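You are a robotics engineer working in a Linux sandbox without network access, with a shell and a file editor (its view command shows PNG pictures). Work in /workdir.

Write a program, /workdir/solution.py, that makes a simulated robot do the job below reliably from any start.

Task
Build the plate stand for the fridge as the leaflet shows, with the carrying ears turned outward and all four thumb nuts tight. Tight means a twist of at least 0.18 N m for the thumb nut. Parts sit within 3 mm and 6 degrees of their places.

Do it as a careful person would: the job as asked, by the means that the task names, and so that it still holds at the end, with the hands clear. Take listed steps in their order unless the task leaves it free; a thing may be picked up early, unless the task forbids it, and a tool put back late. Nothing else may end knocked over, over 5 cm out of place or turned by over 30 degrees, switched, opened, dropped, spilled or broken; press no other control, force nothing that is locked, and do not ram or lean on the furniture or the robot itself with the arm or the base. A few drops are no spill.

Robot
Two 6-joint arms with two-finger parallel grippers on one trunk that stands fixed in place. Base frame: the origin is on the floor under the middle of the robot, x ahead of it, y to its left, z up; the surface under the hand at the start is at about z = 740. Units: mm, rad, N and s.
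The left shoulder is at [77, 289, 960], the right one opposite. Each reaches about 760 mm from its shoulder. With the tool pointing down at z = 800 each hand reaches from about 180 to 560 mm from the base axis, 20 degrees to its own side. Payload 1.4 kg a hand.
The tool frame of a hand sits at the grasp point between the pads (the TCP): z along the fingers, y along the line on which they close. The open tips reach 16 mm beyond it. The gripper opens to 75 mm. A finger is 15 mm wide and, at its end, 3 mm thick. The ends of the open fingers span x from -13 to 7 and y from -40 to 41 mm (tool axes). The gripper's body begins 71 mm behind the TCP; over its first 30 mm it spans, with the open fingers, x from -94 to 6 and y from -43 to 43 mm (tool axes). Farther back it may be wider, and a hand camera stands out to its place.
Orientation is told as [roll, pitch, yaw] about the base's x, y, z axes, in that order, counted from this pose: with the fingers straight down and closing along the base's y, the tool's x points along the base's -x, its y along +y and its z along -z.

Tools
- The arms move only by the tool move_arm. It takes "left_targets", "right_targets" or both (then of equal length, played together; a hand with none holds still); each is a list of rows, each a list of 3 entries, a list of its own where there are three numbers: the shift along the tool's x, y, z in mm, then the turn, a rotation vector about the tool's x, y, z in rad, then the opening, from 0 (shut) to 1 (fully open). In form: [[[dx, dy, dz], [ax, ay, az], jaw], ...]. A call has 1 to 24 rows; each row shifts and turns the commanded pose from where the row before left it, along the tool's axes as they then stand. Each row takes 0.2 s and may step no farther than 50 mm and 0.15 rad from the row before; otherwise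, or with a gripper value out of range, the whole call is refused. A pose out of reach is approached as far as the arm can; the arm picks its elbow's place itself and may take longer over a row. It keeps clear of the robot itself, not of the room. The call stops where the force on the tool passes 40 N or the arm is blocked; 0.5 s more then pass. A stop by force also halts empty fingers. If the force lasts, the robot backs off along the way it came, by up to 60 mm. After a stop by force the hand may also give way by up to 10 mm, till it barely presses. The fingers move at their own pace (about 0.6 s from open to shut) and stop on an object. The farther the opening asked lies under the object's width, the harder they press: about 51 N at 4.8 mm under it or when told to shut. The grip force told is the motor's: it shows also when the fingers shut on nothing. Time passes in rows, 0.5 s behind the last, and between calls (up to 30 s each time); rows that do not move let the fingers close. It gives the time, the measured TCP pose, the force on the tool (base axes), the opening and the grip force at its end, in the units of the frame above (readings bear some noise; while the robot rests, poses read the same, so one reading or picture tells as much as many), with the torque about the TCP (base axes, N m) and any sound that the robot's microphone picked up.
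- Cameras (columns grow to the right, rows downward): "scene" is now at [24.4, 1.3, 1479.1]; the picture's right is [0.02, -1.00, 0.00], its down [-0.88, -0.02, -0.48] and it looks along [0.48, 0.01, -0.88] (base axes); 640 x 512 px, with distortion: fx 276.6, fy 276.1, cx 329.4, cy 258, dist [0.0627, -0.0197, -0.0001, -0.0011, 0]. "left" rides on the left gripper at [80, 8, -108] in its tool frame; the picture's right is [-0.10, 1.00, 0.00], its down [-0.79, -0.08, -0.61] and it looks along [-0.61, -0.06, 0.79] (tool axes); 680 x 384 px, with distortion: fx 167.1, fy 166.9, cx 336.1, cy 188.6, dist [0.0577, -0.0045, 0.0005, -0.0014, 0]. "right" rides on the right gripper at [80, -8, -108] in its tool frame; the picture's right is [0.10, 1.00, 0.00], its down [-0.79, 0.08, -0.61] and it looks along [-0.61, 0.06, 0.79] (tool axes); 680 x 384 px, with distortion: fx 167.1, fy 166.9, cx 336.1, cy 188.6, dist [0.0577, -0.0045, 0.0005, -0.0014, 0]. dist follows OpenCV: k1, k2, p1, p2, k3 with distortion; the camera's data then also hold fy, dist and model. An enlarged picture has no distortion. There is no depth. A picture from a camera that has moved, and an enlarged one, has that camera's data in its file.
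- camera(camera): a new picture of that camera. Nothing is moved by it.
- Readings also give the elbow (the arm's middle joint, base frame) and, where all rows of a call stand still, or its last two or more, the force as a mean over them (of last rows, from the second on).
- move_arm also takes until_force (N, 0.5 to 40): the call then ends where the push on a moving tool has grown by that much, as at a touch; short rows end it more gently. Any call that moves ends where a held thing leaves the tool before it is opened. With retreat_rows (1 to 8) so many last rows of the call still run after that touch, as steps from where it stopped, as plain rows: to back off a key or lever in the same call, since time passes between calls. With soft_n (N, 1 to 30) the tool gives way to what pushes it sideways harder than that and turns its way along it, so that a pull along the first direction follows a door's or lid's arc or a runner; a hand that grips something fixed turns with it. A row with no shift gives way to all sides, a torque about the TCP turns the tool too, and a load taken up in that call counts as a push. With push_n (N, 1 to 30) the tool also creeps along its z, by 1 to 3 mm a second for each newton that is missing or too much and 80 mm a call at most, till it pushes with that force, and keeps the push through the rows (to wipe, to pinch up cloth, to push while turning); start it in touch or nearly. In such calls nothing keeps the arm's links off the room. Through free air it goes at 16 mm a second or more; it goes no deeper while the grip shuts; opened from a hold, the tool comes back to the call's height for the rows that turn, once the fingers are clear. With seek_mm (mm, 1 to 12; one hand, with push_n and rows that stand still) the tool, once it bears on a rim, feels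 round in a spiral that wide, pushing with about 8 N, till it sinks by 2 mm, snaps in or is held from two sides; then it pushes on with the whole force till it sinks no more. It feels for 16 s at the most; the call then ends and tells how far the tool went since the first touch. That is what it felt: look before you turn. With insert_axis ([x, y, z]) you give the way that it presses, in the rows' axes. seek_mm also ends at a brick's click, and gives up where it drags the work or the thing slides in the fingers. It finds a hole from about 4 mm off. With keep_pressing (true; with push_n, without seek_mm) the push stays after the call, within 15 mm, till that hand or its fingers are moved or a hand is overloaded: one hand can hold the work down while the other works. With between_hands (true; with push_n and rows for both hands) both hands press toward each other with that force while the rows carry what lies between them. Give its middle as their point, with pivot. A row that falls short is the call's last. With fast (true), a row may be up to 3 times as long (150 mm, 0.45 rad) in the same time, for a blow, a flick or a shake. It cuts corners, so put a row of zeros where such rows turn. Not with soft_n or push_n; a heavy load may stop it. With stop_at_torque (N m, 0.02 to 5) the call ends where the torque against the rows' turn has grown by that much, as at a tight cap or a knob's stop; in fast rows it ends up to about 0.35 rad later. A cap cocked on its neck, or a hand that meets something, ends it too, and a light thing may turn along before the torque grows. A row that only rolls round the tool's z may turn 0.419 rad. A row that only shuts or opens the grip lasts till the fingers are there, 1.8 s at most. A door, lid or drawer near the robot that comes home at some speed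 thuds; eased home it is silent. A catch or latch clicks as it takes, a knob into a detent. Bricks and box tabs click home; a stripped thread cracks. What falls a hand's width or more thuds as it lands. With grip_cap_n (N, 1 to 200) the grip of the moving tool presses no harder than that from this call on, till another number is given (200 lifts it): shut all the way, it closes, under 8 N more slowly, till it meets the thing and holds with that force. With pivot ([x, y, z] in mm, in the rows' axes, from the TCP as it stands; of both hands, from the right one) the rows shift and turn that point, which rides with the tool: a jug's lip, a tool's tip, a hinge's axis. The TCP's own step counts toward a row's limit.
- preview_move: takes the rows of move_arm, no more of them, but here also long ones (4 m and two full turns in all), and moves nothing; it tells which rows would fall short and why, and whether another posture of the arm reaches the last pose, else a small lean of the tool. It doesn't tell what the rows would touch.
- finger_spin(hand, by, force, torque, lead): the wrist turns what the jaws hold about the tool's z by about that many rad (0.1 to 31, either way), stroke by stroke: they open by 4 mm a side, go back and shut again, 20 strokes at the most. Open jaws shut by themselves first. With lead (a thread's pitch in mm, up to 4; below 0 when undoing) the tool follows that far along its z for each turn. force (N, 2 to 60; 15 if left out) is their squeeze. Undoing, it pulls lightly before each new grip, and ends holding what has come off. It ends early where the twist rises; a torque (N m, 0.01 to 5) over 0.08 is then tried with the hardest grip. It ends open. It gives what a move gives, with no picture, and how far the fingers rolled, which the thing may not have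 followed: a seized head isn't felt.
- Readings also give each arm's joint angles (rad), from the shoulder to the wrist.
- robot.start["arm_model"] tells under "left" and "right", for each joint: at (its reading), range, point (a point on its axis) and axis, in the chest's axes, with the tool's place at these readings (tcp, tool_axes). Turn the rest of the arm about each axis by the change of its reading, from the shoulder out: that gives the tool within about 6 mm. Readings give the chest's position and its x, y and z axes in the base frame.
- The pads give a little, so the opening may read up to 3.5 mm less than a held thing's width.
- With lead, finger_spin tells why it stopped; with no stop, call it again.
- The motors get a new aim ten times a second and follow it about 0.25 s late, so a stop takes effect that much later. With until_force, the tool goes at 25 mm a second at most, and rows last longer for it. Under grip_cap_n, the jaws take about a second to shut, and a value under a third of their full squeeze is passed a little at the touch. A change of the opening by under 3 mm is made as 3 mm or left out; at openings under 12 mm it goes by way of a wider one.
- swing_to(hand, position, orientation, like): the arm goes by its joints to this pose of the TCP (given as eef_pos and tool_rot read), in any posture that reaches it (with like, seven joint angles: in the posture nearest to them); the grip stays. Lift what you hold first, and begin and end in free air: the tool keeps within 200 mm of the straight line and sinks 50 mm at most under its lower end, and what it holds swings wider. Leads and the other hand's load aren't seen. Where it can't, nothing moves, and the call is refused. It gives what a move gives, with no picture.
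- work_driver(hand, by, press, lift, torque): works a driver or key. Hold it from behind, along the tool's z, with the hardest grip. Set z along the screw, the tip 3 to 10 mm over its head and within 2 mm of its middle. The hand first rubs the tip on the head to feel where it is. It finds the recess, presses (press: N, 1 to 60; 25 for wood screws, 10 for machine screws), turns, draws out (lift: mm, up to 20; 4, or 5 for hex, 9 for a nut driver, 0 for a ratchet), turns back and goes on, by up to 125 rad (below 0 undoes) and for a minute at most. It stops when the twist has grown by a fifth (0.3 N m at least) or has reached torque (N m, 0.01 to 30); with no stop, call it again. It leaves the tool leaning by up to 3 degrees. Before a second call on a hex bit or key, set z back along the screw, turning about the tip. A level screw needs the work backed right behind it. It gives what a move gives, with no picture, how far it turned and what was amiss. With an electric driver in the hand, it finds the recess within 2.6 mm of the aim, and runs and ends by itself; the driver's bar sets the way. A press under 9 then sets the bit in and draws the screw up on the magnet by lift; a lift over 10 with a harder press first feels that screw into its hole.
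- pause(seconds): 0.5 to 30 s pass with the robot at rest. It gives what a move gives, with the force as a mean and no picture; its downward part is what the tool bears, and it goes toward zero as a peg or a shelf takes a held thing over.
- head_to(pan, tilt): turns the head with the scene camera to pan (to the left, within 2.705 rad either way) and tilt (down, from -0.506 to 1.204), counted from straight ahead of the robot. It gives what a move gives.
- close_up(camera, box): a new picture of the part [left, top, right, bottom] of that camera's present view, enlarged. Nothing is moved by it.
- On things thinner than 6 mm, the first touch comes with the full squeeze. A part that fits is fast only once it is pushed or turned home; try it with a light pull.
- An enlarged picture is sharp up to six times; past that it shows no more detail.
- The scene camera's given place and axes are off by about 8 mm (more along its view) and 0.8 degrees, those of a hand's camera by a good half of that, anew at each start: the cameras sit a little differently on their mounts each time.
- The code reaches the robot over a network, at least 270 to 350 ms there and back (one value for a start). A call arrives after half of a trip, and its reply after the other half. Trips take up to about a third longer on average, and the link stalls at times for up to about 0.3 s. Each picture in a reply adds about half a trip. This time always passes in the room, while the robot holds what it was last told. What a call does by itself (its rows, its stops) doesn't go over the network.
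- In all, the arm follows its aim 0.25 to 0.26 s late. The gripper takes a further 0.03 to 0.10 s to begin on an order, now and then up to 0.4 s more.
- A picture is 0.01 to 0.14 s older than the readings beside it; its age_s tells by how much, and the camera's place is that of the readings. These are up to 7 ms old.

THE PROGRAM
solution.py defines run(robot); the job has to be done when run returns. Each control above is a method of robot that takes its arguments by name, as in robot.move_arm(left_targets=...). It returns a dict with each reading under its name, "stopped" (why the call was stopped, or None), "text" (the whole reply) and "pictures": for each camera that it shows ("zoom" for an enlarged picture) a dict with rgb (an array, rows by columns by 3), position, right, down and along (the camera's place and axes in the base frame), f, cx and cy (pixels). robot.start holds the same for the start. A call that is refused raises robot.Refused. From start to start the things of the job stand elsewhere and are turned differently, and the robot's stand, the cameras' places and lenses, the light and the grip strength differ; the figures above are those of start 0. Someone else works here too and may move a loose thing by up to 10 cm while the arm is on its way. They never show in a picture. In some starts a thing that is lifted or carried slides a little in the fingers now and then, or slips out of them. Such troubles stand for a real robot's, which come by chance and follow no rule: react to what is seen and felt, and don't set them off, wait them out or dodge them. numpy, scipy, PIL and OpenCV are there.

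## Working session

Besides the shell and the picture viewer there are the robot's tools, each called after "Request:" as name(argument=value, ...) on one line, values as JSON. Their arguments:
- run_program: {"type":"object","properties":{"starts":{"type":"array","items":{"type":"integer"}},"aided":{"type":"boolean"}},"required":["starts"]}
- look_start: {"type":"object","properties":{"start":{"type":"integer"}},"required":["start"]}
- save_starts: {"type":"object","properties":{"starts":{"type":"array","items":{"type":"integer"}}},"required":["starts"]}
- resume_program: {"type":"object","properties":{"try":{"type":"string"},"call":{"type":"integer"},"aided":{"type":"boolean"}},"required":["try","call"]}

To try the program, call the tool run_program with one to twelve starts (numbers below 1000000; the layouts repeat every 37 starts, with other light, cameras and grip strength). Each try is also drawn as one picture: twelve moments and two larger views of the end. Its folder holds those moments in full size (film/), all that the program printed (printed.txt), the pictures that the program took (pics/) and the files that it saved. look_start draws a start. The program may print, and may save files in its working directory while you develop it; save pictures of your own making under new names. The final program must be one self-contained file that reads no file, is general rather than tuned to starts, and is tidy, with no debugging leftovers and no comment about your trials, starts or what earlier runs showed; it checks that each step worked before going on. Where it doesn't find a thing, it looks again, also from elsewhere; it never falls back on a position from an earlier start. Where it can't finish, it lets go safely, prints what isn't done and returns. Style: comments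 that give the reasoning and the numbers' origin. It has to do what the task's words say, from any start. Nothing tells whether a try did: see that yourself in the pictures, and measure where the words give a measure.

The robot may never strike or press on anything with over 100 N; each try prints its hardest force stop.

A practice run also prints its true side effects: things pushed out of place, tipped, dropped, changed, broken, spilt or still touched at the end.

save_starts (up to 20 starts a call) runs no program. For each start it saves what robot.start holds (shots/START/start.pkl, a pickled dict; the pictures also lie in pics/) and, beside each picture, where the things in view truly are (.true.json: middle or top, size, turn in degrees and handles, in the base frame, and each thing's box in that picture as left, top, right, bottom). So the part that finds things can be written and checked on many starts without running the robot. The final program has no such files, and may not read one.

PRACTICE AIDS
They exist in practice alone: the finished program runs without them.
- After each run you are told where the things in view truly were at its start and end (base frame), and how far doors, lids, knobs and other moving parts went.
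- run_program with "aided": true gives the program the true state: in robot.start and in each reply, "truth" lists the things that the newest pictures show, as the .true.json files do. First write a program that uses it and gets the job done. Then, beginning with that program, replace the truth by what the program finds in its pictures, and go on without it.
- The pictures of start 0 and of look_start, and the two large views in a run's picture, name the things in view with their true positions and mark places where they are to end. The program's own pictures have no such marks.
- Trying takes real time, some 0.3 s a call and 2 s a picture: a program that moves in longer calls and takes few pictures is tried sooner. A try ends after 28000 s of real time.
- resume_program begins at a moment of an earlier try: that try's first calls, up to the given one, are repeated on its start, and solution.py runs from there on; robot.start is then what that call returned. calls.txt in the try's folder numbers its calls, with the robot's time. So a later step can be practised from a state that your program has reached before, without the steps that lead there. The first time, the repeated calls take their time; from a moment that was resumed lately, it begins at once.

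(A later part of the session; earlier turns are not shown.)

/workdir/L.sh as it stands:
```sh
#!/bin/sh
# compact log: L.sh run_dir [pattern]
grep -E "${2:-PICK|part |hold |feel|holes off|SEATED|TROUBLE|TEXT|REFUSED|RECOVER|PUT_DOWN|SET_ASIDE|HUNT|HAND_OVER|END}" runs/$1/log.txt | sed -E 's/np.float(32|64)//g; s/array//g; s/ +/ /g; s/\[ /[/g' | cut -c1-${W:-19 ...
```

Request:
run_program(starts=[26,27,28,29,30,31,32,33,34,35,36,95])

```text
start 26: the program ran to its end; ended at 2045 s after 755 calls; force stops 0; side effects: none; picture: runs/031_start26/film.png
truly, at the start (base frame, mm): plate stand base middle [454.0, 80.0, 836.0], turned -78.0 degrees; plate ring middle [359.0, -223.0, 755.0], turned 93.0 degrees; plate bar middle [375.0, 396.0, 762.0], turned -89.0 degrees; plate bar middle [429.0, 397.0, 762.0], turned -89.0 degrees; plate bar middle [483.0, 398.0, 762.0], turned -89.0 degrees; plate bar middle [602.0, 430.0, 746.0], turned -97.0 degrees; carrying ear middle [288.0, 468.0, 764.0], turned -89.0 degrees; carrying ear middle [290.0, 324.0, 764.0], turned -89.0 degrees; short sleeve middle [538.0, -98.0, 769.0], turned -48.0 degrees; long sleeve middle [535.0, -149.0, 787.0], turned -90.0 degrees; short sleeve middle [650.0, -214.0, 769.0], turned 96.0 degrees; long sleeve middle [535.0, -203.0, 787.0], turned -90.0 degrees; short sleeve middle [720.0, -231.0, 769.0], turned 39.0 degrees; long sleeve middle [535.0, -257.0, 787.0], turned -90.0 degrees; short sleeve middle [636.0, -282.0, 769.0], turned -156.0 degrees; long sleeve middle [535.0, -311.0, 787.0], turned -90.0 degrees
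truly, at the end (base frame, mm): plate stand base middle [331.0, 64.0, 836.0], turned -99.0 degrees; plate ring middle [330.0, 63.0, 765.0], turned 126.0 degrees; plate bar middle [286.0, 71.0, 822.0], turned 81.0 degrees; plate bar middle [287.0, 71.0, 910.0], turned 81.0 degrees; plate bar middle [376.0, 57.0, 822.0], turned -99.0 degrees; plate bar middle [376.0, 58.0, 910.0], turned 81.0 degrees; carrying ear middle [352.0, 192.0, 922.0], turned 170.0 degrees; carrying ear middle [311.0, -65.0, 922.0], turned -10.0 degrees; short sleeve middle [268.0, -47.0, 787.0], turned 106.0 degrees; long sleeve middle [268.0, -47.0, 865.0], turned -69.0 degrees; long sleeve middle [357.0, -61.0, 865.0], turned -69.0 degrees; short sleeve middle [395.0, 176.0, 787.0], turned 40.0 degrees; long sleeve middle [395.0, 175.0, 865.0], turned -38.0 degrees; short sleeve middle [306.0, 190.0, 787.0], turned -134.0 degrees; long sleeve middle [306.0, 190.0, 865.0], turned -24.0 degrees; thumb nut middle [394.0, 175.0, 926.0], turned 56.0 degrees
A thumb nut is tight, with a twist of 0.32 N m or more.
A thumb nut is tight, with a twist of 0.32 N m or more.
A thumb nut is tight, with a twist of 0.32 N m or more.
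A thumb nut is tight, with a twist of 0.26 N m or more.
The plate stand is built, and its four thumb nuts are tight.

start 27: the program ran to its end; ended at 2595 s after 861 calls; force stops 0; side effects: none; picture: runs/031_start27/film.png
truly, at the start (base frame, mm): plate stand base middle [363.0, -6.0, 836.0], turned -94.0 degrees; plate ring middle [234.0, -370.0, 755.0], turned -96.0 degrees; plate bar middle [366.0, 343.0, 762.0], turned -87.0 degrees; plate bar middle [419.0, 346.0, 762.0], turned -87.0 degrees; plate bar middle [473.0, 349.0, 762.0], turned -87.0 degrees; plate bar middle [589.0, 382.0, 756.0], turned -56.0 degrees; carrying ear middle [262.0, 426.0, 764.0], turned -100.0 degrees; carrying ear middle [284.0, 266.0, 764.0], turned -87.0 degrees; short sleeve middle [547.0, -137.0, 769.0], turned 155.0 degrees; long sleeve middle [485.0, -199.0, 787.0], turned -90.0 degrees; short sleeve middle [525.0, -193.0, 769.0], turned -93.0 degrees; long sleeve middle [485.0, -253.0, 787.0], turned -90.0 degrees; short sleeve middle [452.0, -290.0, 777.0], turned -172.0 degrees; long sleeve middle [485.0, -307.0, 787.0], turned -90.0 degrees; short sleeve middle [595.0, -275.0, 769.0], turned 67.0 degrees; long sleeve middle [485.0, -361.0, 787.0], turned -90.0 degrees
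truly, at the end (base frame, mm): plate stand base middle [364.0, -6.0, 836.0], turned -94.0 degrees; plate ring middle [364.0, -6.0, 765.0], turned 50.0 degrees; plate bar middle [320.0, -2.0, 822.0], turned 86.0 degrees; plate bar middle [410.0, -10.0, 822.0], turned 86.0 degrees; plate bar middle [320.0, -2.0, 910.0], turned 86.0 degrees; plate bar middle [409.0, -10.0, 910.0], turned -94.0 degrees; carrying ear middle [354.0, -136.0, 922.0], turned -5.0 degrees; carrying ear middle [373.0, 123.0, 922.0], turned 176.0 degrees; short sleeve middle [310.0, -122.0, 787.0], turned -178.0 degrees; long sleeve middle [418.0, 110.0, 865.0], turned -46.0 degrees; short sleeve middle [419.0, 109.0, 787.0], turned -72.0 degrees; long sleeve middle [400.0, -129.0, 865.0], turned -63.0 degrees; short sleeve middle [329.0, 117.0, 787.0], turned 49.0 degrees; long sleeve middle [329.0, 117.0, 865.0], turned -33.0 degrees; short sleeve middle [400.0, -129.0, 787.0], turned 93.0 degrees; long sleeve middle [310.0, -122.0, 865.0], turned -33.0 degrees
A thumb nut is tight, with a twist of 0.31 N m or more.
A thumb nut is tight, with a twist of 0.30 N m or more.
A thumb nut is tight, with a twist of 0.36 N m or more.
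Not finished, as the thumb nut isn't where it was. Still to fit: 1 x thumb nut.

start 28: the program ran to its end; ended at 2414 s after 808 calls; force stops 0; side effects: none; picture: runs/031_start28/film.png
truly, at the start (base frame, mm): plate stand base middle [425.0, 69.0, 836.0], turned -88.0 degrees; plate ring middle [301.0, -291.0, 755.0], turned -104.0 degrees; plate bar middle [378.0, 385.0, 762.0], turned -90.0 degrees; plate bar middle [432.0, 385.0, 762.0], turned -90.0 degrees; plate bar middle [486.0, 385.0, 762.0], turned -90.0 degrees; plate bar middle [595.0, 422.0, 754.0], turned -116.0 degrees; carrying ear middle [292.0, 457.0, 764.0], turned -90.0 degrees; carrying ear middle [277.0, 236.0, 756.0], turned -58.0 degrees; short sleeve middle [612.0, -129.0, 769.0], turned 83.0 degrees; long sleeve middle [535.0, -149.0, 787.0], turned -90.0 degrees; short sleeve middle [570.0, -88.0, 769.0], turned -78.0 degrees; long sleeve middle [535.0, -203.0, 787.0], turned -90.0 degrees; short sleeve middle [668.0, -302.0, 769.0], turned 67.0 degrees; long sleeve middle [535.0, -257.0, 787.0], turned -90.0 degrees; short sleeve middle [565.0, -40.0, 769.0], turned -1.0 degrees; long sleeve middle [535.0, -311.0, 787.0], turned -90.0 degrees
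truly, at the end (base frame, mm): plate stand base middle [330.0, 36.0, 836.0], turned -87.0 degrees; plate ring middle [331.0, 36.0, 765.0], turned -43.0 degrees; plate bar middle [285.0, 33.0, 822.0], turned 94.0 degrees; plate bar middle [375.0, 40.0, 822.0], turned 94.0 degrees; plate bar middle [286.0, 33.0, 910.0], turned 93.0 degrees; plate bar middle [375.0, 39.0, 910.0], turned 93.0 degrees; carrying ear middle [322.0, 167.0, 922.0], turned -177.0 degrees; carrying ear middle [337.0, -94.0, 922.0], turned 3.0 degrees; short sleeve middle [277.0, 153.0, 787.0], turned -126.0 degrees; long sleeve middle [278.0, 154.0, 865.0], turned -57.0 degrees; short sleeve middle [382.0, -81.0, 787.0], turned 66.0 degrees; long sleeve middle [292.0, -86.0, 865.0], turned -87.0 degrees; short sleeve middle [367.0, 159.0, 787.0], turned 71.0 degrees; long sleeve middle [382.0, -80.0, 865.0], turned -57.0 degrees; short sleeve middle [293.0, -86.0, 787.0], turned 133.0 degrees; long sleeve middle [367.0, 159.0, 865.0], turned -27.0 degrees
A thumb nut is tight, with a twist of 0.28 N m or more.
A thumb nut is tight, with a twist of 0.30 N m or more.
A thumb nut is tight, with a twist of 0.19 N m or more.
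A thumb nut is tight, with a twist of 0.25 N m or more.
The plate stand is built, and its four thumb nuts are tight.

start 29: the program ran to its end; ended at 2441 s after 850 calls; force stops 0; side effects: none; picture: runs/031_start29/film.png
truly, at the start (base frame, mm): plate stand base middle [364.0, 74.0, 836.0], turned 149.0 degrees; plate ring middle [255.0, -250.0, 755.0], turned -90.0 degrees; plate bar middle [328.0, 385.0, 762.0], turned -90.0 degrees; plate bar middle [382.0, 385.0, 762.0], turned -90.0 degrees; plate bar middle [461.0, 454.0, 761.0], turned -89.0 degrees; plate bar middle [575.0, 431.0, 746.0], turned -90.0 degrees; carrying ear middle [198.0, 461.0, 760.0], turned -79.0 degrees; carrying ear middle [190.0, 286.0, 756.0], turned -92.0 degrees; short sleeve middle [583.0, -183.0, 769.0], turned -85.0 degrees; long sleeve middle [485.0, -149.0, 787.0], turned -90.0 degrees; short sleeve middle [542.0, -105.0, 769.0], turned -102.0 degrees; long sleeve middle [485.0, -203.0, 787.0], turned -90.0 degrees; short sleeve middle [664.0, -191.0, 769.0], turned 149.0 degrees; long sleeve middle [485.0, -257.0, 787.0], turned -90.0 degrees; short sleeve middle [425.0, -311.0, 777.0], turned -90.0 degrees; long sleeve middle [485.0, -311.0, 787.0], turned -90.0 degrees
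truly, at the end (base frame, mm): plate stand base middle [327.0, 57.0, 836.0], turned 76.0 degrees; plate ring middle [327.0, 56.0, 765.0], turned -105.0 degrees; plate bar middle [371.0, 47.0, 822.0], turned -104.0 degrees; plate bar middle [284.0, 67.0, 822.0], turned 77.0 degrees; plate bar middle [284.0, 67.0, 910.0], turned 76.0 degrees; plate bar middle [371.0, 45.0, 910.0], turned 77.0 degrees; carrying ear middle [357.0, 183.0, 922.0], turned 166.0 degrees; carrying ear middle [296.0, -70.0, 922.0], turned -14.0 degrees; short sleeve middle [313.0, 184.0, 787.0], turned -96.0 degrees; long sleeve middle [343.0, -70.0, 865.0], turned -59.0 degrees; short sleeve middle [255.0, -48.0, 787.0], turned 58.0 degrees; long sleeve middle [312.0, 184.0, 865.0], turned -29.0 degrees; short sleeve middle [399.0, 163.0, 787.0], turned 136.0 degrees; long sleeve middle [399.0, 162.0, 865.0], turned -29.0 degrees; short sleeve middle [342.0, -70.0, 787.0], turned 88.0 degrees; long sleeve middle [255.0, -48.0, 865.0], turned -59.0 degrees
A thumb nut is tight, with a twist of 0.32 N m or more.
A thumb nut is tight, with a twist of 0.30 N m or more.
A thumb nut is tight, with a twist of 0.30 N m or more.
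A thumb nut is tight, with a twist of 0.28 N m or more.
The plate stand is built, and its four thumb nuts are tight.

start 30: the program ran to its end; ended at 2217 s after 803 calls; force stops 0; side effects: none; picture: runs/031_start30/film.png
truly, at the start (base frame, mm): plate stand base middle [406.0, 67.0, 836.0], turned -23.0 degrees; plate ring middle [281.0, -200.0, 755.0], turned -91.0 degrees; plate bar middle [385.0, 395.0, 762.0], turned -88.0 degrees; plate bar middle [439.0, 398.0, 762.0], turned -88.0 degrees; plate bar middle [493.0, 400.0, 762.0], turned -88.0 degrees; plate bar middle [559.0, 394.0, 762.0], turned -99.0 degrees; carrying ear middle [286.0, 386.0, 760.0], turned 55.0 degrees; carrying ear middle [302.0, 259.0, 757.0], turned -32.0 degrees; short sleeve middle [609.0, -132.0, 769.0], turned -22.0 degrees; long sleeve middle [535.0, -149.0, 787.0], turned -90.0 degrees; short sleeve middle [482.0, -177.0, 777.0], turned 118.0 degrees; long sleeve middle [535.0, -203.0, 787.0], turned -90.0 degrees; short sleeve middle [617.0, -251.0, 769.0], turned 174.0 degrees; long sleeve middle [535.0, -257.0, 787.0], turned -90.0 degrees; short sleeve middle [626.0, -292.0, 769.0], turned -115.0 degrees; long sleeve middle [535.0, -311.0, 787.0], turned -90.0 degrees
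truly, at the end (base frame, mm): plate stand base middle [285.0, 56.0, 836.0], turned -94.0 degrees; plate ring middle [285.0, 55.0, 765.0], turned -103.0 degrees; plate bar middle [240.0, 60.0, 822.0], turned 86.0 degrees; plate bar middle [331.0, 52.0, 822.0], turned 86.0 degrees; plate bar middle [241.0, 58.0, 910.0], turned 86.0 degrees; plate bar middle [331.0, 53.0, 910.0], turned 86.0 degrees; carrying ear middle [276.0, -74.0, 922.0], turned -5.0 degrees; carrying ear middle [296.0, 186.0, 922.0], turned 176.0 degrees; short sleeve middle [339.0, 173.0, 787.0], turned -37.0 degrees; long sleeve middle [249.0, 178.0, 865.0], turned -17.0 degrees; short sleeve middle [322.0, -67.0, 787.0], turned -91.0 degrees; long sleeve middle [232.0, -60.0, 865.0], turned -61.0 degrees; short sleeve middle [249.0, 179.0, 787.0], turned -164.0 degrees; long sleeve middle [321.0, -67.0, 865.0], turned -49.0 degrees; short sleeve middle [232.0, -60.0, 787.0], turned -69.0 degrees; long sleeve middle [339.0, 173.0, 865.0], turned -34.0 degrees
A thumb nut is tight, with a twist of 0.29 N m or more.
A thumb nut is tight, with a twist of 0.29 N m or more.
A thumb nut is tight, with a twist of 0.31 N m or more.
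A thumb nut is tight, with a twist of 0.28 N m or more.
The plate stand is built, and its four thumb nuts are tight.

start 31: the program ran to its end; ended at 1980 s after 360 calls; force stops 0; side effects: none; picture: runs/031_start31/film.png
truly, at the start (base frame, mm): plate stand base middle [409.0, 34.0, 836.0], turned -83.0 degrees; plate ring middle [237.0, -234.0, 755.0], turned -13.0 degrees; plate bar middle [353.0, 364.0, 762.0], turned -79.0 degrees; plate bar middle [406.0, 374.0, 762.0], turned -79.0 degrees; plate bar middle [459.0, 385.0, 762.0], turned -79.0 degrees; plate bar middle [512.0, 396.0, 762.0], turned -79.0 degrees; carrying ear middle [223.0, 389.0, 762.0], turned 100.0 degrees; carrying ear middle [290.0, 239.0, 763.0], turned 154.0 degrees; short sleeve middle [609.0, -235.0, 769.0], turned -55.0 degrees; long sleeve middle [485.0, -199.0, 787.0], turned -90.0 degrees; short sleeve middle [540.0, -112.0, 769.0], turned 68.0 degrees; long sleeve middle [485.0, -253.0, 787.0], turned -90.0 degrees; short sleeve middle [590.0, -278.0, 769.0], turned 98.0 degrees; long sleeve middle [485.0, -307.0, 787.0], turned -90.0 degrees; short sleeve middle [449.0, -349.0, 777.0], turned 135.0 degrees; long sleeve middle [485.0, -361.0, 787.0], turned -90.0 degrees
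truly, at the end (base frame, mm): plate stand base middle [409.0, 34.0, 836.0], turned -83.0 degrees; plate ring middle [408.0, 34.0, 765.0], turned 145.0 degrees; plate bar middle [372.0, 359.0, 759.0], turned -53.0 degrees; plate bar middle [364.0, 30.0, 822.0], turned 97.0 degrees; plate bar middle [461.0, 465.0, 761.0], turned -77.0 degrees; plate bar middle [655.0, 430.0, 750.0], turned -153.0 degrees; carrying ear middle [227.0, 392.0, 762.0], turned 102.0 degrees; carrying ear middle [301.0, 239.0, 761.0], turned 159.0 degrees; short sleeve middle [440.0, 159.0, 787.0], turned -60.0 degrees; long sleeve middle [485.0, -199.0, 787.0], turned -90.0 degrees; short sleeve middle [469.0, -80.0, 787.0], turned -71.0 degrees; long sleeve middle [485.0, -253.0, 787.0], turned -90.0 degrees; short sleeve middle [379.0, -90.0, 787.0], turned 120.0 degrees; long sleeve middle [485.0, -307.0, 787.0], turned -90.0 degrees; short sleeve middle [350.0, 148.0, 787.0], turned 167.0 degrees; long sleeve middle [485.0, -361.0, 787.0], turned -90.0 degrees
Not finished, as the bar gets no nearer to its place. Still to fit: 1 x bar, 4 x long sleeve, 2 x bar, 2 x ear, 4 x thumb nut.

start 32: the program ran to its end; ended at 1790 s after 599 calls; force stops 0; side effects: none; picture: runs/031_start32/film.png
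truly, at the start (base frame, mm): plate stand base middle [501.0, 31.0, 836.0], turned -89.0 degrees; plate ring middle [355.0, -300.0, 755.0], turned -90.0 degrees; plate bar middle [428.0, 335.0, 762.0], turned -90.0 degrees; plate bar middle [496.0, 427.0, 762.0], turned -91.0 degrees; plate bar middle [536.0, 335.0, 762.0], turned -90.0 degrees; plate bar middle [590.0, 335.0, 762.0], turned -90.0 degrees; carrying ear middle [331.0, 325.0, 761.0], turned 117.0 degrees; carrying ear middle [365.0, 183.0, 757.0], turned 86.0 degrees; short sleeve middle [649.0, -259.0, 769.0], turned 23.0 degrees; long sleeve middle [585.0, -199.0, 787.0], turned -90.0 degrees; short sleeve middle [522.0, -236.0, 777.0], turned -103.0 degrees; long sleeve middle [585.0, -253.0, 787.0], turned -90.0 degrees; short sleeve middle [684.0, -308.0, 769.0], turned 146.0 degrees; long sleeve middle [585.0, -307.0, 787.0], turned -90.0 degrees; short sleeve middle [532.0, -339.0, 777.0], turned 26.0 degrees; long sleeve middle [585.0, -361.0, 787.0], turned -90.0 degrees
truly, at the end (base frame, mm): plate stand base middle [361.0, -78.0, 836.0], turned -177.0 degrees; plate ring middle [361.0, -78.0, 765.0], turned -54.0 degrees; plate bar middle [358.0, -33.0, 822.0], turned 3.0 degrees; plate bar middle [360.0, -34.0, 910.0], turned -177.0 degrees; plate bar middle [363.0, -124.0, 822.0], turned 3.0 degrees; plate bar middle [363.0, -123.0, 910.0], turned -177.0 degrees; carrying ear middle [232.0, -86.0, 922.0], turned -87.0 degrees; carrying ear middle [491.0, -73.0, 922.0], turned 93.0 degrees; short sleeve middle [244.0, -129.0, 787.0], turned -49.0 degrees; long sleeve middle [479.0, -27.0, 865.0], turned -58.0 degrees; short sleeve middle [478.0, -27.0, 787.0], turned 137.0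 degrees; long sleeve middle [240.0, -40.0, 865.0], turned -58.0 degrees; short sleeve middle [483.0, -118.0, 787.0], turned 44.0 degrees; long sleeve middle [483.0, -118.0, 865.0], turned -72.0 degrees; short sleeve middle [239.0, -40.0, 787.0], turned -20.0 degrees; long sleeve middle [244.0, -129.0, 865.0], turned -13.0 degrees
A thumb nut is tight, with a twist of 0.29 N m or more.
A thumb nut is tight, with a twist of 0.29 N m or more.
Not finished, as matmul: Input operand 1 has a mismatch in its core dimension 0, with gufunc signature (n?,k),(k,m?)->(n?,m?) (size 0 is different from 4). Still to fit: 2 x thumb nut.

start 33: the program ran to its end; ended at 2211 s after 736 calls; force stops 0; side effects: none; picture: runs/031_start33/film.png
truly, at the start (base frame, mm): plate stand base middle [425.0, 104.0, 836.0], turned -2.0 degrees; plate ring middle [305.0, -200.0, 755.0], turned -90.0 degrees; plate bar middle [391.0, 444.0, 762.0], turned -91.0 degrees; plate bar middle [445.0, 443.0, 762.0], turned -91.0 degrees; plate bar middle [485.0, 508.0, 761.0], turned -92.0 degrees; plate bar middle [645.0, 470.0, 756.0], turned -29.0 degrees; carrying ear middle [305.0, 454.0, 764.0], turned 62.0 degrees; carrying ear middle [260.0, 284.0, 753.0], turned 83.0 degrees; short sleeve middle [596.0, 9.0, 769.0], turned -127.0 degrees; long sleeve middle [535.0, -99.0, 787.0], turned -90.0 degrees; short sleeve middle [519.0, -44.0, 769.0], turned 64.0 degrees; long sleeve middle [535.0, -153.0, 787.0], turned -90.0 degrees; short sleeve middle [678.0, -188.0, 769.0], turned -26.0 degrees; long sleeve middle [535.0, -207.0, 787.0], turned -90.0 degrees; short sleeve middle [636.0, -190.0, 769.0], turned 75.0 degrees; long sleeve middle [535.0, -261.0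, 787.0], turned -90.0 degrees
truly, at the end (base frame, mm): plate stand base middle [313.0, 92.0, 836.0], turned 80.0 degrees; plate ring middle [312.0, 93.0, 765.0], turned -57.0 degrees; plate bar middle [268.0, 99.0, 822.0], turned 80.0 degrees; plate bar middle [358.0, 85.0, 822.0], turned 80.0 degrees; plate bar middle [269.0, 100.0, 910.0], turned 80.0 degrees; plate bar middle [358.0, 84.0, 910.0], turned -100.0 degrees; carrying ear middle [289.0, -37.0, 922.0], turned -11.0 degrees; carrying ear middle [336.0, 219.0, 922.0], turned 169.0 degrees; short sleeve middle [379.0, 202.0, 787.0], turned -2.0 degrees; long sleeve middle [379.0, 202.0, 865.0], turned -117.0 degrees; short sleeve middle [247.0, -18.0, 787.0], turned -123.0 degrees; long sleeve middle [290.0, 218.0, 865.0], turned 3.0 degrees; short sleeve middle [291.0, 218.0, 787.0], turned 21.0 degrees; long sleeve middle [336.0, -34.0, 865.0], turned -26.0 degrees; short sleeve middle [336.0, -34.0, 787.0], turned 103.0 degrees; long sleeve middle [248.0, -18.0, 865.0], turned -26.0 degrees
A thumb nut is tight, with a twist of 0.34 N m or more.
A thumb nut is tight, with a twist of 0.31 N m or more.
A thumb nut is tight, with a twist of 0.28 N m or more.
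A thumb nut is tight, with a twist of 0.31 N m or more.
The plate stand is built, and its four thumb nuts are tight.

start 34: the program ran to its end; ended at 1938 s after 726 calls; force stops 0; side effects: none; picture: runs/031_start34/film.png
truly, at the start (base frame, mm): plate stand base middle [471.0, 29.0, 836.0], turned 141.0 degrees; plate ring middle [275.0, -338.0, 755.0], turned -93.0 degrees; plate bar middle [368.0, 362.0, 762.0], turned -85.0 degrees; plate bar middle [422.0, 367.0, 762.0], turned -85.0 degrees; plate bar middle [476.0, 372.0, 762.0], turned -85.0 degrees; plate bar middle [530.0, 377.0, 762.0], turned -85.0 degrees; carrying ear middle [276.0, 425.0, 764.0], turned -85.0 degrees; carrying ear middle [266.0, 208.0, 755.0], turned 99.0 degrees; short sleeve middle [600.0, -247.0, 769.0], turned -81.0 degrees; long sleeve middle [535.0, -199.0, 787.0], turned -90.0 degrees; short sleeve middle [547.0, -144.0, 769.0], turned -81.0 degrees; long sleeve middle [535.0, -253.0, 787.0], turned -90.0 degrees; short sleeve middle [475.0, -307.0, 777.0], turned -90.0 degrees; long sleeve middle [535.0, -307.0, 787.0], turned -90.0 degrees; short sleeve middle [482.0, -275.0, 777.0], turned -94.0 degrees; long sleeve middle [535.0, -361.0, 787.0], turned -90.0 degrees
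truly, at the end (base frame, mm): plate stand base middle [343.0, 36.0, 836.0], turned 80.0 degrees; plate ring middle [343.0, 35.0, 765.0], turned -62.0 degrees; plate bar middle [300.0, 42.0, 822.0], turned 80.0 degrees; plate bar middle [387.0, 29.0, 822.0], turned -100.0 degrees; plate bar middle [299.0, 42.0, 910.0], turned 80.0 degrees; plate bar middle [388.0, 28.0, 910.0], turned -100.0 degrees; carrying ear middle [365.0, 164.0, 922.0], turned 170.0 degrees; carrying ear middle [321.0, -92.0, 922.0], turned -11.0 degrees; short sleeve middle [318.0, 162.0, 787.0], turned 43.0 degrees; long sleeve middle [279.0, -75.0, 865.0], turned -85.0 degrees; short sleeve middle [407.0, 147.0, 787.0], turned -92.0 degrees; long sleeve middle [367.0, -90.0, 865.0], turned -40.0 degrees; short sleeve middle [368.0, -90.0, 787.0], turned 94.0 degrees; long sleeve middle [319.0, 162.0, 865.0], turned -25.0 degrees; short sleeve middle [279.0, -75.0, 787.0], turned 91.0 degrees; long sleeve middle [408.0, 147.0, 865.0], turned -25.0 degrees
A thumb nut is tight, with a twist of 0.32 N m or more.
A thumb nut is tight, with a twist of 0.30 N m or more.
A thumb nut is tight, with a twist of 0.23 N m or more.
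A thumb nut is tight, with a twist of 0.30 N m or more.
The plate stand is built, and its four thumb nuts are tight.

start 35: the program ran to its end; ended at 2043 s after 725 calls; force stops 0; side effects: none; picture: runs/031_start35/film.png
truly, at the start (base frame, mm): plate stand base middle [409.0, 54.0, 836.0], turned -180.0 degrees; plate ring middle [363.0, -276.0, 755.0], turned 9.0 degrees; plate bar middle [423.0, 411.0, 762.0], turned 87.0 degrees; plate bar middle [488.0, 371.0, 762.0], turned -88.0 degrees; plate bar middle [542.0, 373.0, 762.0], turned -88.0 degrees; plate bar middle [623.0, 399.0, 757.0], turned -72.0 degrees; carrying ear middle [319.0, 440.0, 764.0], turned 125.0 degrees; carrying ear middle [332.0, 243.0, 760.0], turned -35.0 degrees; short sleeve middle [545.0, -172.0, 777.0], turned 24.0 degrees; long sleeve middle [583.0, -152.0, 787.0], turned -91.0 degrees; short sleeve middle [594.0, -79.0, 769.0], turned 16.0 degrees; long sleeve middle [582.0, -206.0, 787.0], turned -91.0 degrees; short sleeve middle [694.0, -230.0, 769.0], turned -69.0 degrees; long sleeve middle [582.0, -260.0, 787.0], turned -91.0 degrees; short sleeve middle [534.0, -252.0, 777.0], turned 11.0 degrees; long sleeve middle [581.0, -314.0, 787.0], turned -91.0 degrees
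truly, at the end (base frame, mm): plate stand base middle [323.0, 43.0, 836.0], turned 87.0 degrees; plate ring middle [323.0, 42.0, 765.0], turned 173.0 degrees; plate bar middle [278.0, 45.0, 822.0], turned -93.0 degrees; plate bar middle [367.0, 39.0, 822.0], turned 87.0 degrees; plate bar middle [278.0, 45.0, 910.0], turned 87.0 degrees; plate bar middle [368.0, 40.0, 910.0], turned -93.0 degrees; carrying ear middle [331.0, 173.0, 922.0], turned 176.0 degrees; carrying ear middle [315.0, -87.0, 922.0], turned -4.0 degrees; short sleeve middle [361.0, -80.0, 787.0], turned 170.0 degrees; long sleeve middle [375.0, 160.0, 865.0], turned -33.0 degrees; short sleeve middle [284.0, 165.0, 787.0], turned 148.0 degrees; long sleeve middle [284.0, 165.0, 865.0], turned -18.0 degrees; short sleeve middle [374.0, 160.0, 787.0], turned -11.0 degrees; long sleeve middle [272.0, -74.0, 865.0], turned -48.0 degrees; short sleeve middle [271.0, -74.0, 787.0], turned 35.0 degrees; long sleeve middle [362.0, -79.0, 865.0], turned -49.0 degrees
A thumb nut is tight, with a twist of 0.28 N m or more.
A thumb nut is tight, with a twist of 0.30 N m or more.
A thumb nut is tight, with a twist of 0.30 N m or more.
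A thumb nut is tight, with a twist of 0.29 N m or more.
The plate stand is built, and its four thumb nuts are tight.

start 36: the program ran to its end; ended at 1938 s after 643 calls; force stops 0; side effects: stand nut1 is still touched; picture: runs/031_start36/film.png
truly, at the start (base frame, mm): plate stand base middle [372.0, 82.0, 836.0], turned 44.0 degrees; plate ring middle [327.0, -249.0, 755.0], turned 21.0 degrees; plate bar middle [363.0, 417.0, 762.0], turned -94.0 degrees; plate bar middle [417.0, 413.0, 762.0], turned -94.0 degrees; plate bar middle [471.0, 409.0, 762.0], turned -94.0 degrees; plate bar middle [596.0, 460.0, 746.0], turned 88.0 degrees; carrying ear middle [265.0, 457.0, 762.0], turned 168.0 degrees; carrying ear middle [254.0, 342.0, 762.0], turned -17.0 degrees; short sleeve middle [598.0, -191.0, 769.0], turned -81.0 degrees; long sleeve middle [535.0, -149.0, 787.0], turned -90.0 degrees; short sleeve middle [474.0, -83.0, 748.0], turned 0.0 degrees; long sleeve middle [535.0, -203.0, 787.0], turned -90.0 degrees; short sleeve middle [500.0, -257.0, 777.0], turned -168.0 degrees; long sleeve middle [535.0, -257.0, 787.0], turned -90.0 degrees; short sleeve middle [625.0, -285.0, 769.0], turned 93.0 degrees; long sleeve middle [535.0, -311.0, 787.0], turned -90.0 degrees
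truly, at the end (base frame, mm): plate stand base middle [295.0, 55.0, 836.0], turned 84.0 degrees; plate ring middle [295.0, 56.0, 765.0], turned 91.0 degrees; plate bar middle [340.0, 52.0, 822.0], turned 84.0 degrees; plate bar middle [251.0, 59.0, 822.0], turned 84.0 degrees; plate bar middle [251.0, 60.0, 910.0], turned 84.0 degrees; plate bar middle [341.0, 52.0, 910.0], turned -96.0 degrees; carrying ear middle [282.0, -75.0, 922.0], turned -6.0 degrees; carrying ear middle [308.0, 184.0, 922.0], turned 174.0 degrees; short sleeve middle [238.0, -60.0, 787.0], turned 35.0 degrees; long sleeve middle [353.0, 170.0, 865.0], turned -37.0 degrees; short sleeve middle [352.0, 170.0, 787.0], turned -139.0 degrees; long sleeve middle [263.0, 180.0, 865.0], turned -6.0 degrees; short sleeve middle [263.0, 180.0, 787.0], turned -85.0 degrees; long sleeve middle [238.0, -59.0, 865.0], turned -36.0 degrees; short sleeve middle [327.0, -69.0, 787.0], turned 124.0 degrees; long sleeve middle [328.0, -68.0, 865.0], turned -51.0 degrees
A thumb nut is tight, with a twist of 0.29 N m or more.
A thumb nut is tight, with a twist of 0.34 N m or more.
A thumb nut is tight, with a twist of 0.30 N m or more.
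Not finished, as there is no place to put the thumb nut down. Still to fit: 1 x thumb nut.

start 95: the program ran to its end; ended at 2199 s after 772 calls; force stops 0; side effects: none; picture: runs/031_start95/film.png
truly, at the start (base frame, mm): plate stand base middle [404.0, 25.0, 836.0], turned -92.0 degrees; plate ring middle [238.0, -222.0, 755.0], turned -95.0 degrees; plate bar middle [170.0, 248.0, 751.0], turned 89.0 degrees; plate bar middle [376.0, 318.0, 762.0], turned -91.0 degrees; plate bar middle [430.0, 317.0, 762.0], turned -91.0 degrees; plate bar middle [561.0, 350.0, 746.0], turned 87.0 degrees; carrying ear middle [238.0, 392.0, 764.0], turned -91.0 degrees; carrying ear middle [264.0, 223.0, 764.0], turned 89.0 degrees; short sleeve middle [568.0, -140.0, 769.0], turned 173.0 degrees; long sleeve middle [485.0, -199.0, 787.0], turned -90.0 degrees; short sleeve middle [481.0, -139.0, 769.0], turned 178.0 degrees; long sleeve middle [485.0, -253.0, 787.0], turned -90.0 degrees; short sleeve middle [511.0, -87.0, 769.0], turned -156.0 degrees; long sleeve middle [485.0, -307.0, 787.0], turned -90.0 degrees; short sleeve middle [569.0, -363.0, 769.0], turned -118.0 degrees; long sleeve middle [485.0, -361.0, 787.0], turned -90.0 degrees
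truly, at the end (base frame, mm): plate stand base middle [343.0, 28.0, 836.0], turned -85.0 degrees; plate ring middle [344.0, 28.0, 765.0], turned 122.0 degrees; plate bar middle [388.0, 31.0, 910.0], turned -85.0 degrees; plate bar middle [389.0, 31.0, 822.0], turned 95.0 degrees; plate bar middle [299.0, 24.0, 822.0], turned 95.0 degrees; plate bar middle [299.0, 25.0, 910.0], turned -84.0 degrees; carrying ear middle [332.0, 157.0, 922.0], turned -175.0 degrees; carrying ear middle [356.0, -102.0, 922.0], turned 5.0 degrees; short sleeve middle [377.0, 152.0, 787.0], turned 163.0 degrees; long sleeve middle [377.0, 152.0, 865.0], turned -41.0 degrees; short sleeve middle [287.0, 143.0, 787.0], turned 16.0 degrees; long sleeve middle [400.0, -88.0, 865.0], turned -41.0 degrees; short sleeve middle [399.0, -88.0, 787.0], turned -152.0 degrees; long sleeve middle [310.0, -96.0, 865.0], turned -41.0 degrees; short sleeve middle [309.0, -96.0, 787.0], turned -66.0 degrees; long sleeve middle [287.0, 144.0, 865.0], turned -25.0 degrees
A thumb nut is tight, with a twist of 0.31 N m or more.
A thumb nut is tight, with a twist of 0.33 N m or more.
A thumb nut is tight, with a twist of 0.37 N m or more.
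A thumb nut is tight, with a twist of 0.24 N m or more.
The plate stand is built, and its four thumb nuts are tight.
```

```bash
cd /workdir && for s in 26 28 29 30 33 34 35 95; do echo "== $s"; W=150 ./L.sh 031_start$s "TROUBLE|STRAYED|SHOVE|REFUSED|END|Traceback|thud"; done
```

```text
== 26
[98 t281] TROUBLE in pick the right hand doesn't get to its grip [0. 0.96]
[130 t384] TEXT STRAYED right [3.81 11.87 2.56 -28.84 -11.03 9.27] [-0.06 1.03 1.1 0.49 0.78 -0.86] time: 384.3 | left_eef_pos: [332.3, 406.5, 1173.6]
[211 t590] TROUBLE in travel a move was stopped: stopped in row 8 (left hand): the held thing left the tool; the commanded pose is now the measured on
[326 t858] TEXT STRAYED right [-26.58 -0.41 -4.33 26.31 -23.78 -15.27] [-0.38 -0.56 1.81 0.75 1.47 0. ] time: 858.1 | left_eef_pos: [330.3, 405.2, 117
[333 t891] TROUBLE in pick the bar can't be taken as it lies [0.25 0.17 0.25 0.21 0.25 0.18]
[340 t947] TEXT STRAYED left [-7.49 16.67 -31.3 21.52 -13.57 -2.8 ] [-0.28 1.01 0.94 0.92 1.66 1.1 ] time: 946.8 | left_eef_pos: [585.1, 422.9, 827.3]
[350 t971] TEXT STRAYED left [2.59 -30.61 29.47 -19.52 -7.51 -3.85] [0.83 0.21 1.58 1.25 1.44 -0.84] time: 971.1 | left_eef_pos: [286.2, 68.0, 980.1] 
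[371 t1020] TEXT STRAYED left [6.71 35.4 -49.95 28.25 11.12 8.42] [-0.08 1.2 0.63 1.13 2.31 1.35] time: 1019.8 | left_eef_pos: [602.3, 423.0, 826.4] |
[429 t1150] TEXT move_arm time: 1150.0 | left_eef_pos: [349.4, 326.3, 1043.3] | left_contact_force: [0.4, -0.6, -0.5] | left_wrist_torque: [0.03, -0.0
[429 t1150] TROUBLE in travel a move was stopped: stopped in row 8 (left hand): the held thing left the tool; the commanded pose is now the measured o
[656 t1774] TROUBLE in pick the thumb nut can't be taken as it lies [0.89]
[674 t1832] TEXT STRAYED right [-2.84 11.45 -25.78 31.82 13.38 5.61] [-0.4 -0.58 1.83 0.75 1.46 0. ] time: 1832.4 | left_eef_pos: [331.9, 403.2, 1173.
[719 t1974] TROUBLE in turn_nut a move was stopped: stopped in row 23 (left hand): the held thing left the tool; the commanded pose is now the measure
[755 t2043] END cpu 483 294 pics
== 28
[132 t374] TEXT STRAYED right [3.76 -27.53 16.7 -17.06 -7.18 3.43] [0.94 0.71 0.95 1.29 1.18 1.94] time: 373.6 | left_eef_pos: [332.6, 403.3, 1170.3] 
[433 t1156] TEXT move_arm time: 1156.5 | left_eef_pos: [332.1, 403.3, 1172.8] | left_contact_force: [1.3, -0.3, 0.0] | left_wrist_torque: [-0.01, 0.02
[433 t1156] TROUBLE in travel a move was stopped: stopped in row 22 (right hand): the held thing left the tool; the commanded pose is now the measured
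[500 t1368] TROUBLE in turn_nut a move was stopped: stopped in row 21 (right hand): the held thing left the tool; the commanded pose is now the measur
[516 t1432] TROUBLE in see_nut the fingers have lost the nut [0.93 0.93 0.93 0.91 0.93 0.98]
[596 t1689] TEXT STRAYED right [5.37 14.04 27.58 -18.98 5.52 5.67] [0.26 0.8 1.26 1.05 1.66 -0.02] time: 1688.7 | left_eef_pos: [331.7, 403.7, 1173.1]
[672 t1908] TEXT STRAYED left [-20.7 -18.9 13.91 -14.05 -32.69 -12.86] [-0.38 -0.54 1.79 0.79 1.53 -0.05] time: 1908.5 | left_eef_pos: [333.6, 402.9, 
[681 t1926] TROUBLE in pick the thumb nut isn't in the hand as it should be [0.72]
[697 t2004] TROUBLE in pick the thumb nut can't be taken as it lies [0.42 0.37 0.54 0.49 0.42 0.53]
[701 t2010] TEXT SHOVE thumb nut [476.03 -104.96 747.87]
[707 t2062] TEXT SHOVED True [493.53 -135.28 761.37]
[710 t2084] TROUBLE in pick the thumb nut can't be taken as it lies [0.48 0.4 0.64 0.5 0.63 0.66]
[719 t2137] TROUBLE in pick the thumb nut can't be taken as it lies [0.89]
[723 t2142] TEXT SHOVE thumb nut [497.41 -108.94 742.55]
[729 t2194] TEXT SHOVED True [474.68 -93.14 748.34]
[808 t2412] END cpu 1006 309 pics
== 29
[357 t918] TEXT STRAYED left [1.18 1.55 28.47 -15.53 4.57 3.78] [-0.1 1.23 0.57 1.34 1.75 -1.66] time: 918.2 | left_eef_pos: [575.4, 427.8, 823.1] | l
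[407 t1048] TEXT STRAYED left [22.25 387.04 -126.42 -221.33 -10.12 20.94] [0.05 0.04 2.33 1.23 1.53 0.02] time: 1048.4 | left_eef_pos: [156.6, 288.1, 
[500 t1318] TROUBLE in turn_nut a move was stopped: stopped in row 20 (right hand): the held thing left the tool; the commanded pose is now the measur
[516 t1384] TROUBLE in turn_nut a move was stopped: stopped in row 10 (right hand): the held thing left the tool; the commanded pose is now the measur
[602 t1653] TROUBLE in see_part the thumb nut isn't where it was [0.03 0.05 0.1 0.1 0.02 0.16]
[624 t1734] TEXT STRAYED left [-10.21 14.12 24.93 -16.99 0.32 -11.72] [1.2 1.08 0.88 1.17 1.53 -1.67] time: 1734.4 | left_eef_pos: [279.8, -163.1, 806
[701 t1980] TEXT SHOVE thumb nut [171.61 -112.24 748.56]
[709 t2022] TEXT SHOVED True [158.9 -135.54 747.63]
[713 t2029] TEXT SHOVE thumb nut [158.9 -135.54 747.63]
[720 t2082] TEXT SHOVED True [156.12 -172.24 747.56]
[734 t2125] TEXT STRAYED right [-25.13 18.73 -47.09 10.43 -27.32 -10.08] [-0.4 -0.57 1.83 0.76 1.49 -0.03] time: 2125.4 | left_eef_pos: [330.8, 399.9,
[742 t2146] TROUBLE in pick the thumb nut isn't in the hand as it should be [0.9]
[845 t2437] TEXT STRAYED left [-24.85 0.04 12.29 -21.5 -22.86 -11.48] [-0.39 -0.55 1.78 0.81 1.47 -0.04] time: 2437.0 | left_eef_pos: [332.0, 395.7, 1
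[850 t2440] END cpu 1011 324 pics
== 30
[159 t424] TROUBLE in pick the right hand doesn't get to its grip [0.97 0.97 0.33 0.33 0.05 0.05]
[167 t455] TROUBLE in see_part the short sleeve isn't where it was [0.73 0.73 0.59 0. 0. 0.14]
[409 t1048] TROUBLE in seat the bar doesn't go on [0.78 0.78 0.43 0.53 0. 0.29]
[468 t1220] TROUBLE in pick the ear can't be taken as it lies [0.88]
[472 t1225] TEXT SHOVE ear [304.01 262.37 755.95]
[478 t1255] TEXT SHOVED True [294.16 269.6 760.81]
[635 t1743] TEXT STRAYED right [5.61 32.25 -30.81 -3.7 12.11 5.14] [-0.22 1.04 1.01 0.9 1.43 0.65] time: 1743.2 | left_eef_pos: [324.9, 397.5, 1166.2]
[643 t1762] TEXT STRAYED right [0.07 -35.5 39.27 -26.64 -4.65 -6.14] [0.59 0.86 1.41 0.54 1.33 -0.43] time: 1761.9 | left_eef_pos: [325.0, 397.4, 1166
[717 t1981] TEXT move_arm time: 1980.9 | left_eef_pos: [324.5, 396.6, 1167.5] | left_contact_force: [0.1, -0.5, -0.3] | left_wrist_torque: [0.0, 0.02,
[717 t1981] TROUBLE in travel a move was stopped: stopped in row 16 (right hand): the held thing left the tool; the commanded pose is now the measured
[720 t1988] TEXT STRAYED right [-21.69 -9.02 16.74 3.48 -17.78 0.45] [-0.4 -0.54 1.79 0.85 1.44 -0.07] time: 1988.2 | left_eef_pos: [324.6, 396.6, 116
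[736 t2040] TEXT STRAYED left [1.09 -13.09 5.54 25.65 -19.43 -26.63] [0.26 -0.38 2.63 -0.88 0.44 -0.07] time: 2039.9 | left_eef_pos: [314.8, 77.1, 108
[798 t2212] TEXT STRAYED left [-23.38 0.88 -0.38 -18.87 -28.28 -1.47] [-0.39 -0.57 1.8 0.83 1.48 -0.02] time: 2212.2 | left_eef_pos: [324.4, 392.5, 11
[803 t2215] END cpu 567 312 pics
== 33
[132 t378] TROUBLE in seat the base has been moved [0.97 0.97 0.97]
[314 t881] TEXT STRAYED left [0.38 -30.01 18.54 -16.67 -9.84 -0. ] [0.08 0.06 1.67 1.14 0.96 -1.02] time: 880.7 | left_eef_pos: [381.0, 209.7, 1015.6]
[553 t1635] TROUBLE in pick the thumb nut isn't in the hand as it should be [0.93]
[557 t1650] TEXT STRAYED right [5.45 -8.91 12.04 -33.74 21.62 13.08] [-0.43 -0.57 1.77 0.79 1.42 0.03] time: 1649.8 | left_eef_pos: [325.0, 404.4, 116
[641 t1923] TROUBLE in pick the thumb nut isn't in the hand as it should be [0.27 0.44 0.42 0.35 0.42 0.33]
[677 t2050] TEXT STRAYED left [9. -4.29 31.64 -14.36 8.04 9.42] [0.53 1.07 0.82 1.29 1.59 1.61] time: 2049.9 | left_eef_pos: [466.0, 14.5, 825.6] | le
[736 t2209] END cpu 749 282 pics
== 34
[122 t346] TEXT STRAYED left [5.24 21.78 -30.04 32.66 5.66 7.83] [0.6 1.09 1.14 0.03 1.02 -0.45] time: 346.1 | left_eef_pos: [541.7, -116.4, 804.5] | 
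[234 t628] TEXT STRAYED right [5.39 -32.74 18.67 -1.06 -10.55 -6.12] [0.61 0.31 1.28 1.26 1.52 -0.27] time: 627.5 | left_eef_pos: [330.8, 401.0, 1169.
[419 t1059] TEXT STRAYED left [9.27 21.76 -28.7 9.04 -7.33 8.26] [0.55 1.07 0.98 0.9 1.37 -1.01] time: 1059.0 | left_eef_pos: [505.6, 28.8, 784.0] | l
[656 t1760] TEXT STRAYED right [-26.77 -4.05 -7.82 17.98 -24.55 -11.7 ] [-0.36 -0.57 1.8 0.76 1.54 -0.05] time: 1760.3 | left_eef_pos: [327.6, 403.4, 
[666 t1780] TEXT STRAYED left [-6.06 29.03 -35.21 25.71 2.97 -11.41] [0.3 0.39 1.38 1.39 1.57 1.67] time: 1780.5 | left_eef_pos: [403.2, 147.8, 973.6]
[726 t1937] END cpu 543 283 pics
== 35
[142 t386] TEXT STRAYED right [3.03 11.24 6. -26.73 -10.79 8.81] [-0.12 1.23 0.84 0.41 0.62 -0.82] time: 385.6 | left_eef_pos: [332.7, 402.6, 1183.0] 
[217 t589] TEXT STRAYED right [8.14 26.1 -27.58 17.86 11.06 2.57] [0.08 0.89 0.92 1.05 1.61 0.09] time: 588.6 | left_eef_pos: [330.9, 404.4, 1184.5] |
[333 t858] TEXT STRAYED left [5.05 -29.12 32.34 -27.62 10.22 5.66] [-0.22 1.05 0.98 0.8 1.24 -1.55] time: 858.3 | left_eef_pos: [618.5, 409.9, 800.5] 
[343 t875] TEXT STRAYED left [6.96 -19.32 17.41 -29.37 5.4 3.38] [0.65 0.29 1.56 0.98 1.22 -0.99] time: 874.9 | left_eef_pos: [364.6, 41.8, 963.2] | l
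[384 t986] TROUBLE in pick the ear can't be taken as it lies [0.86]
[388 t991] TEXT SHOVE ear [325.67 243.79 757.08]
[395 t1047] TEXT SHOVED True [316.01 250.58 759.71]
[399 t1054] TEXT SHOVE ear [316.01 250.58 759.71]
[405 t1106] TEXT SHOVED True [297.51 266.95 758.74]
[433 t1207] TEXT STRAYED left [2.71 -16.37 26.83 -24.48 2.62 2.95] [1.01 0.71 0.85 1.25 1.37 -0.65] time: 1206.6 | left_eef_pos: [310.9, -112.3, 980.9
[520 t1453] TEXT STRAYED right [-5.24 8.03 28.87 -15.19 -18.99 -6.36] [0.4 0.92 1.2 1.02 1.58 0.13] time: 1453.4 | left_eef_pos: [329.1, 401.3, 1186.4
[725 t2042] END cpu 612 277 pics
== 95
[33 t106] TEXT SHOVE bar [167.61 238.03 751.62]
[42 t150] TEXT SHOVED True [148.78 382.32 744.37]
[167 t488] TROUBLE in seat the base has been moved [0.96 0.97 0.96]
[351 t950] TEXT STRAYED left [5.64 -20.21 25.92 -24.54 -9.55 2.4 ] [0.85 0.36 1.49 1.17 1.45 -0.61] time: 950.4 | left_eef_pos: [300.3, 33.7, 954.8] |
[605 t1700] TROUBLE in pick the thumb nut can't be taken as it lies [0.94]
[610 t1744] TEXT STRAYED left [3.97 24.3 -25.22 16.74 -6.45 -5.21] [0.53 1.03 0.89 1.05 1.43 -0.49] time: 1743.9 | left_eef_pos: [490.8, 44.7, 823.5] 
[772 t2197] END cpu 681 292 pics
```

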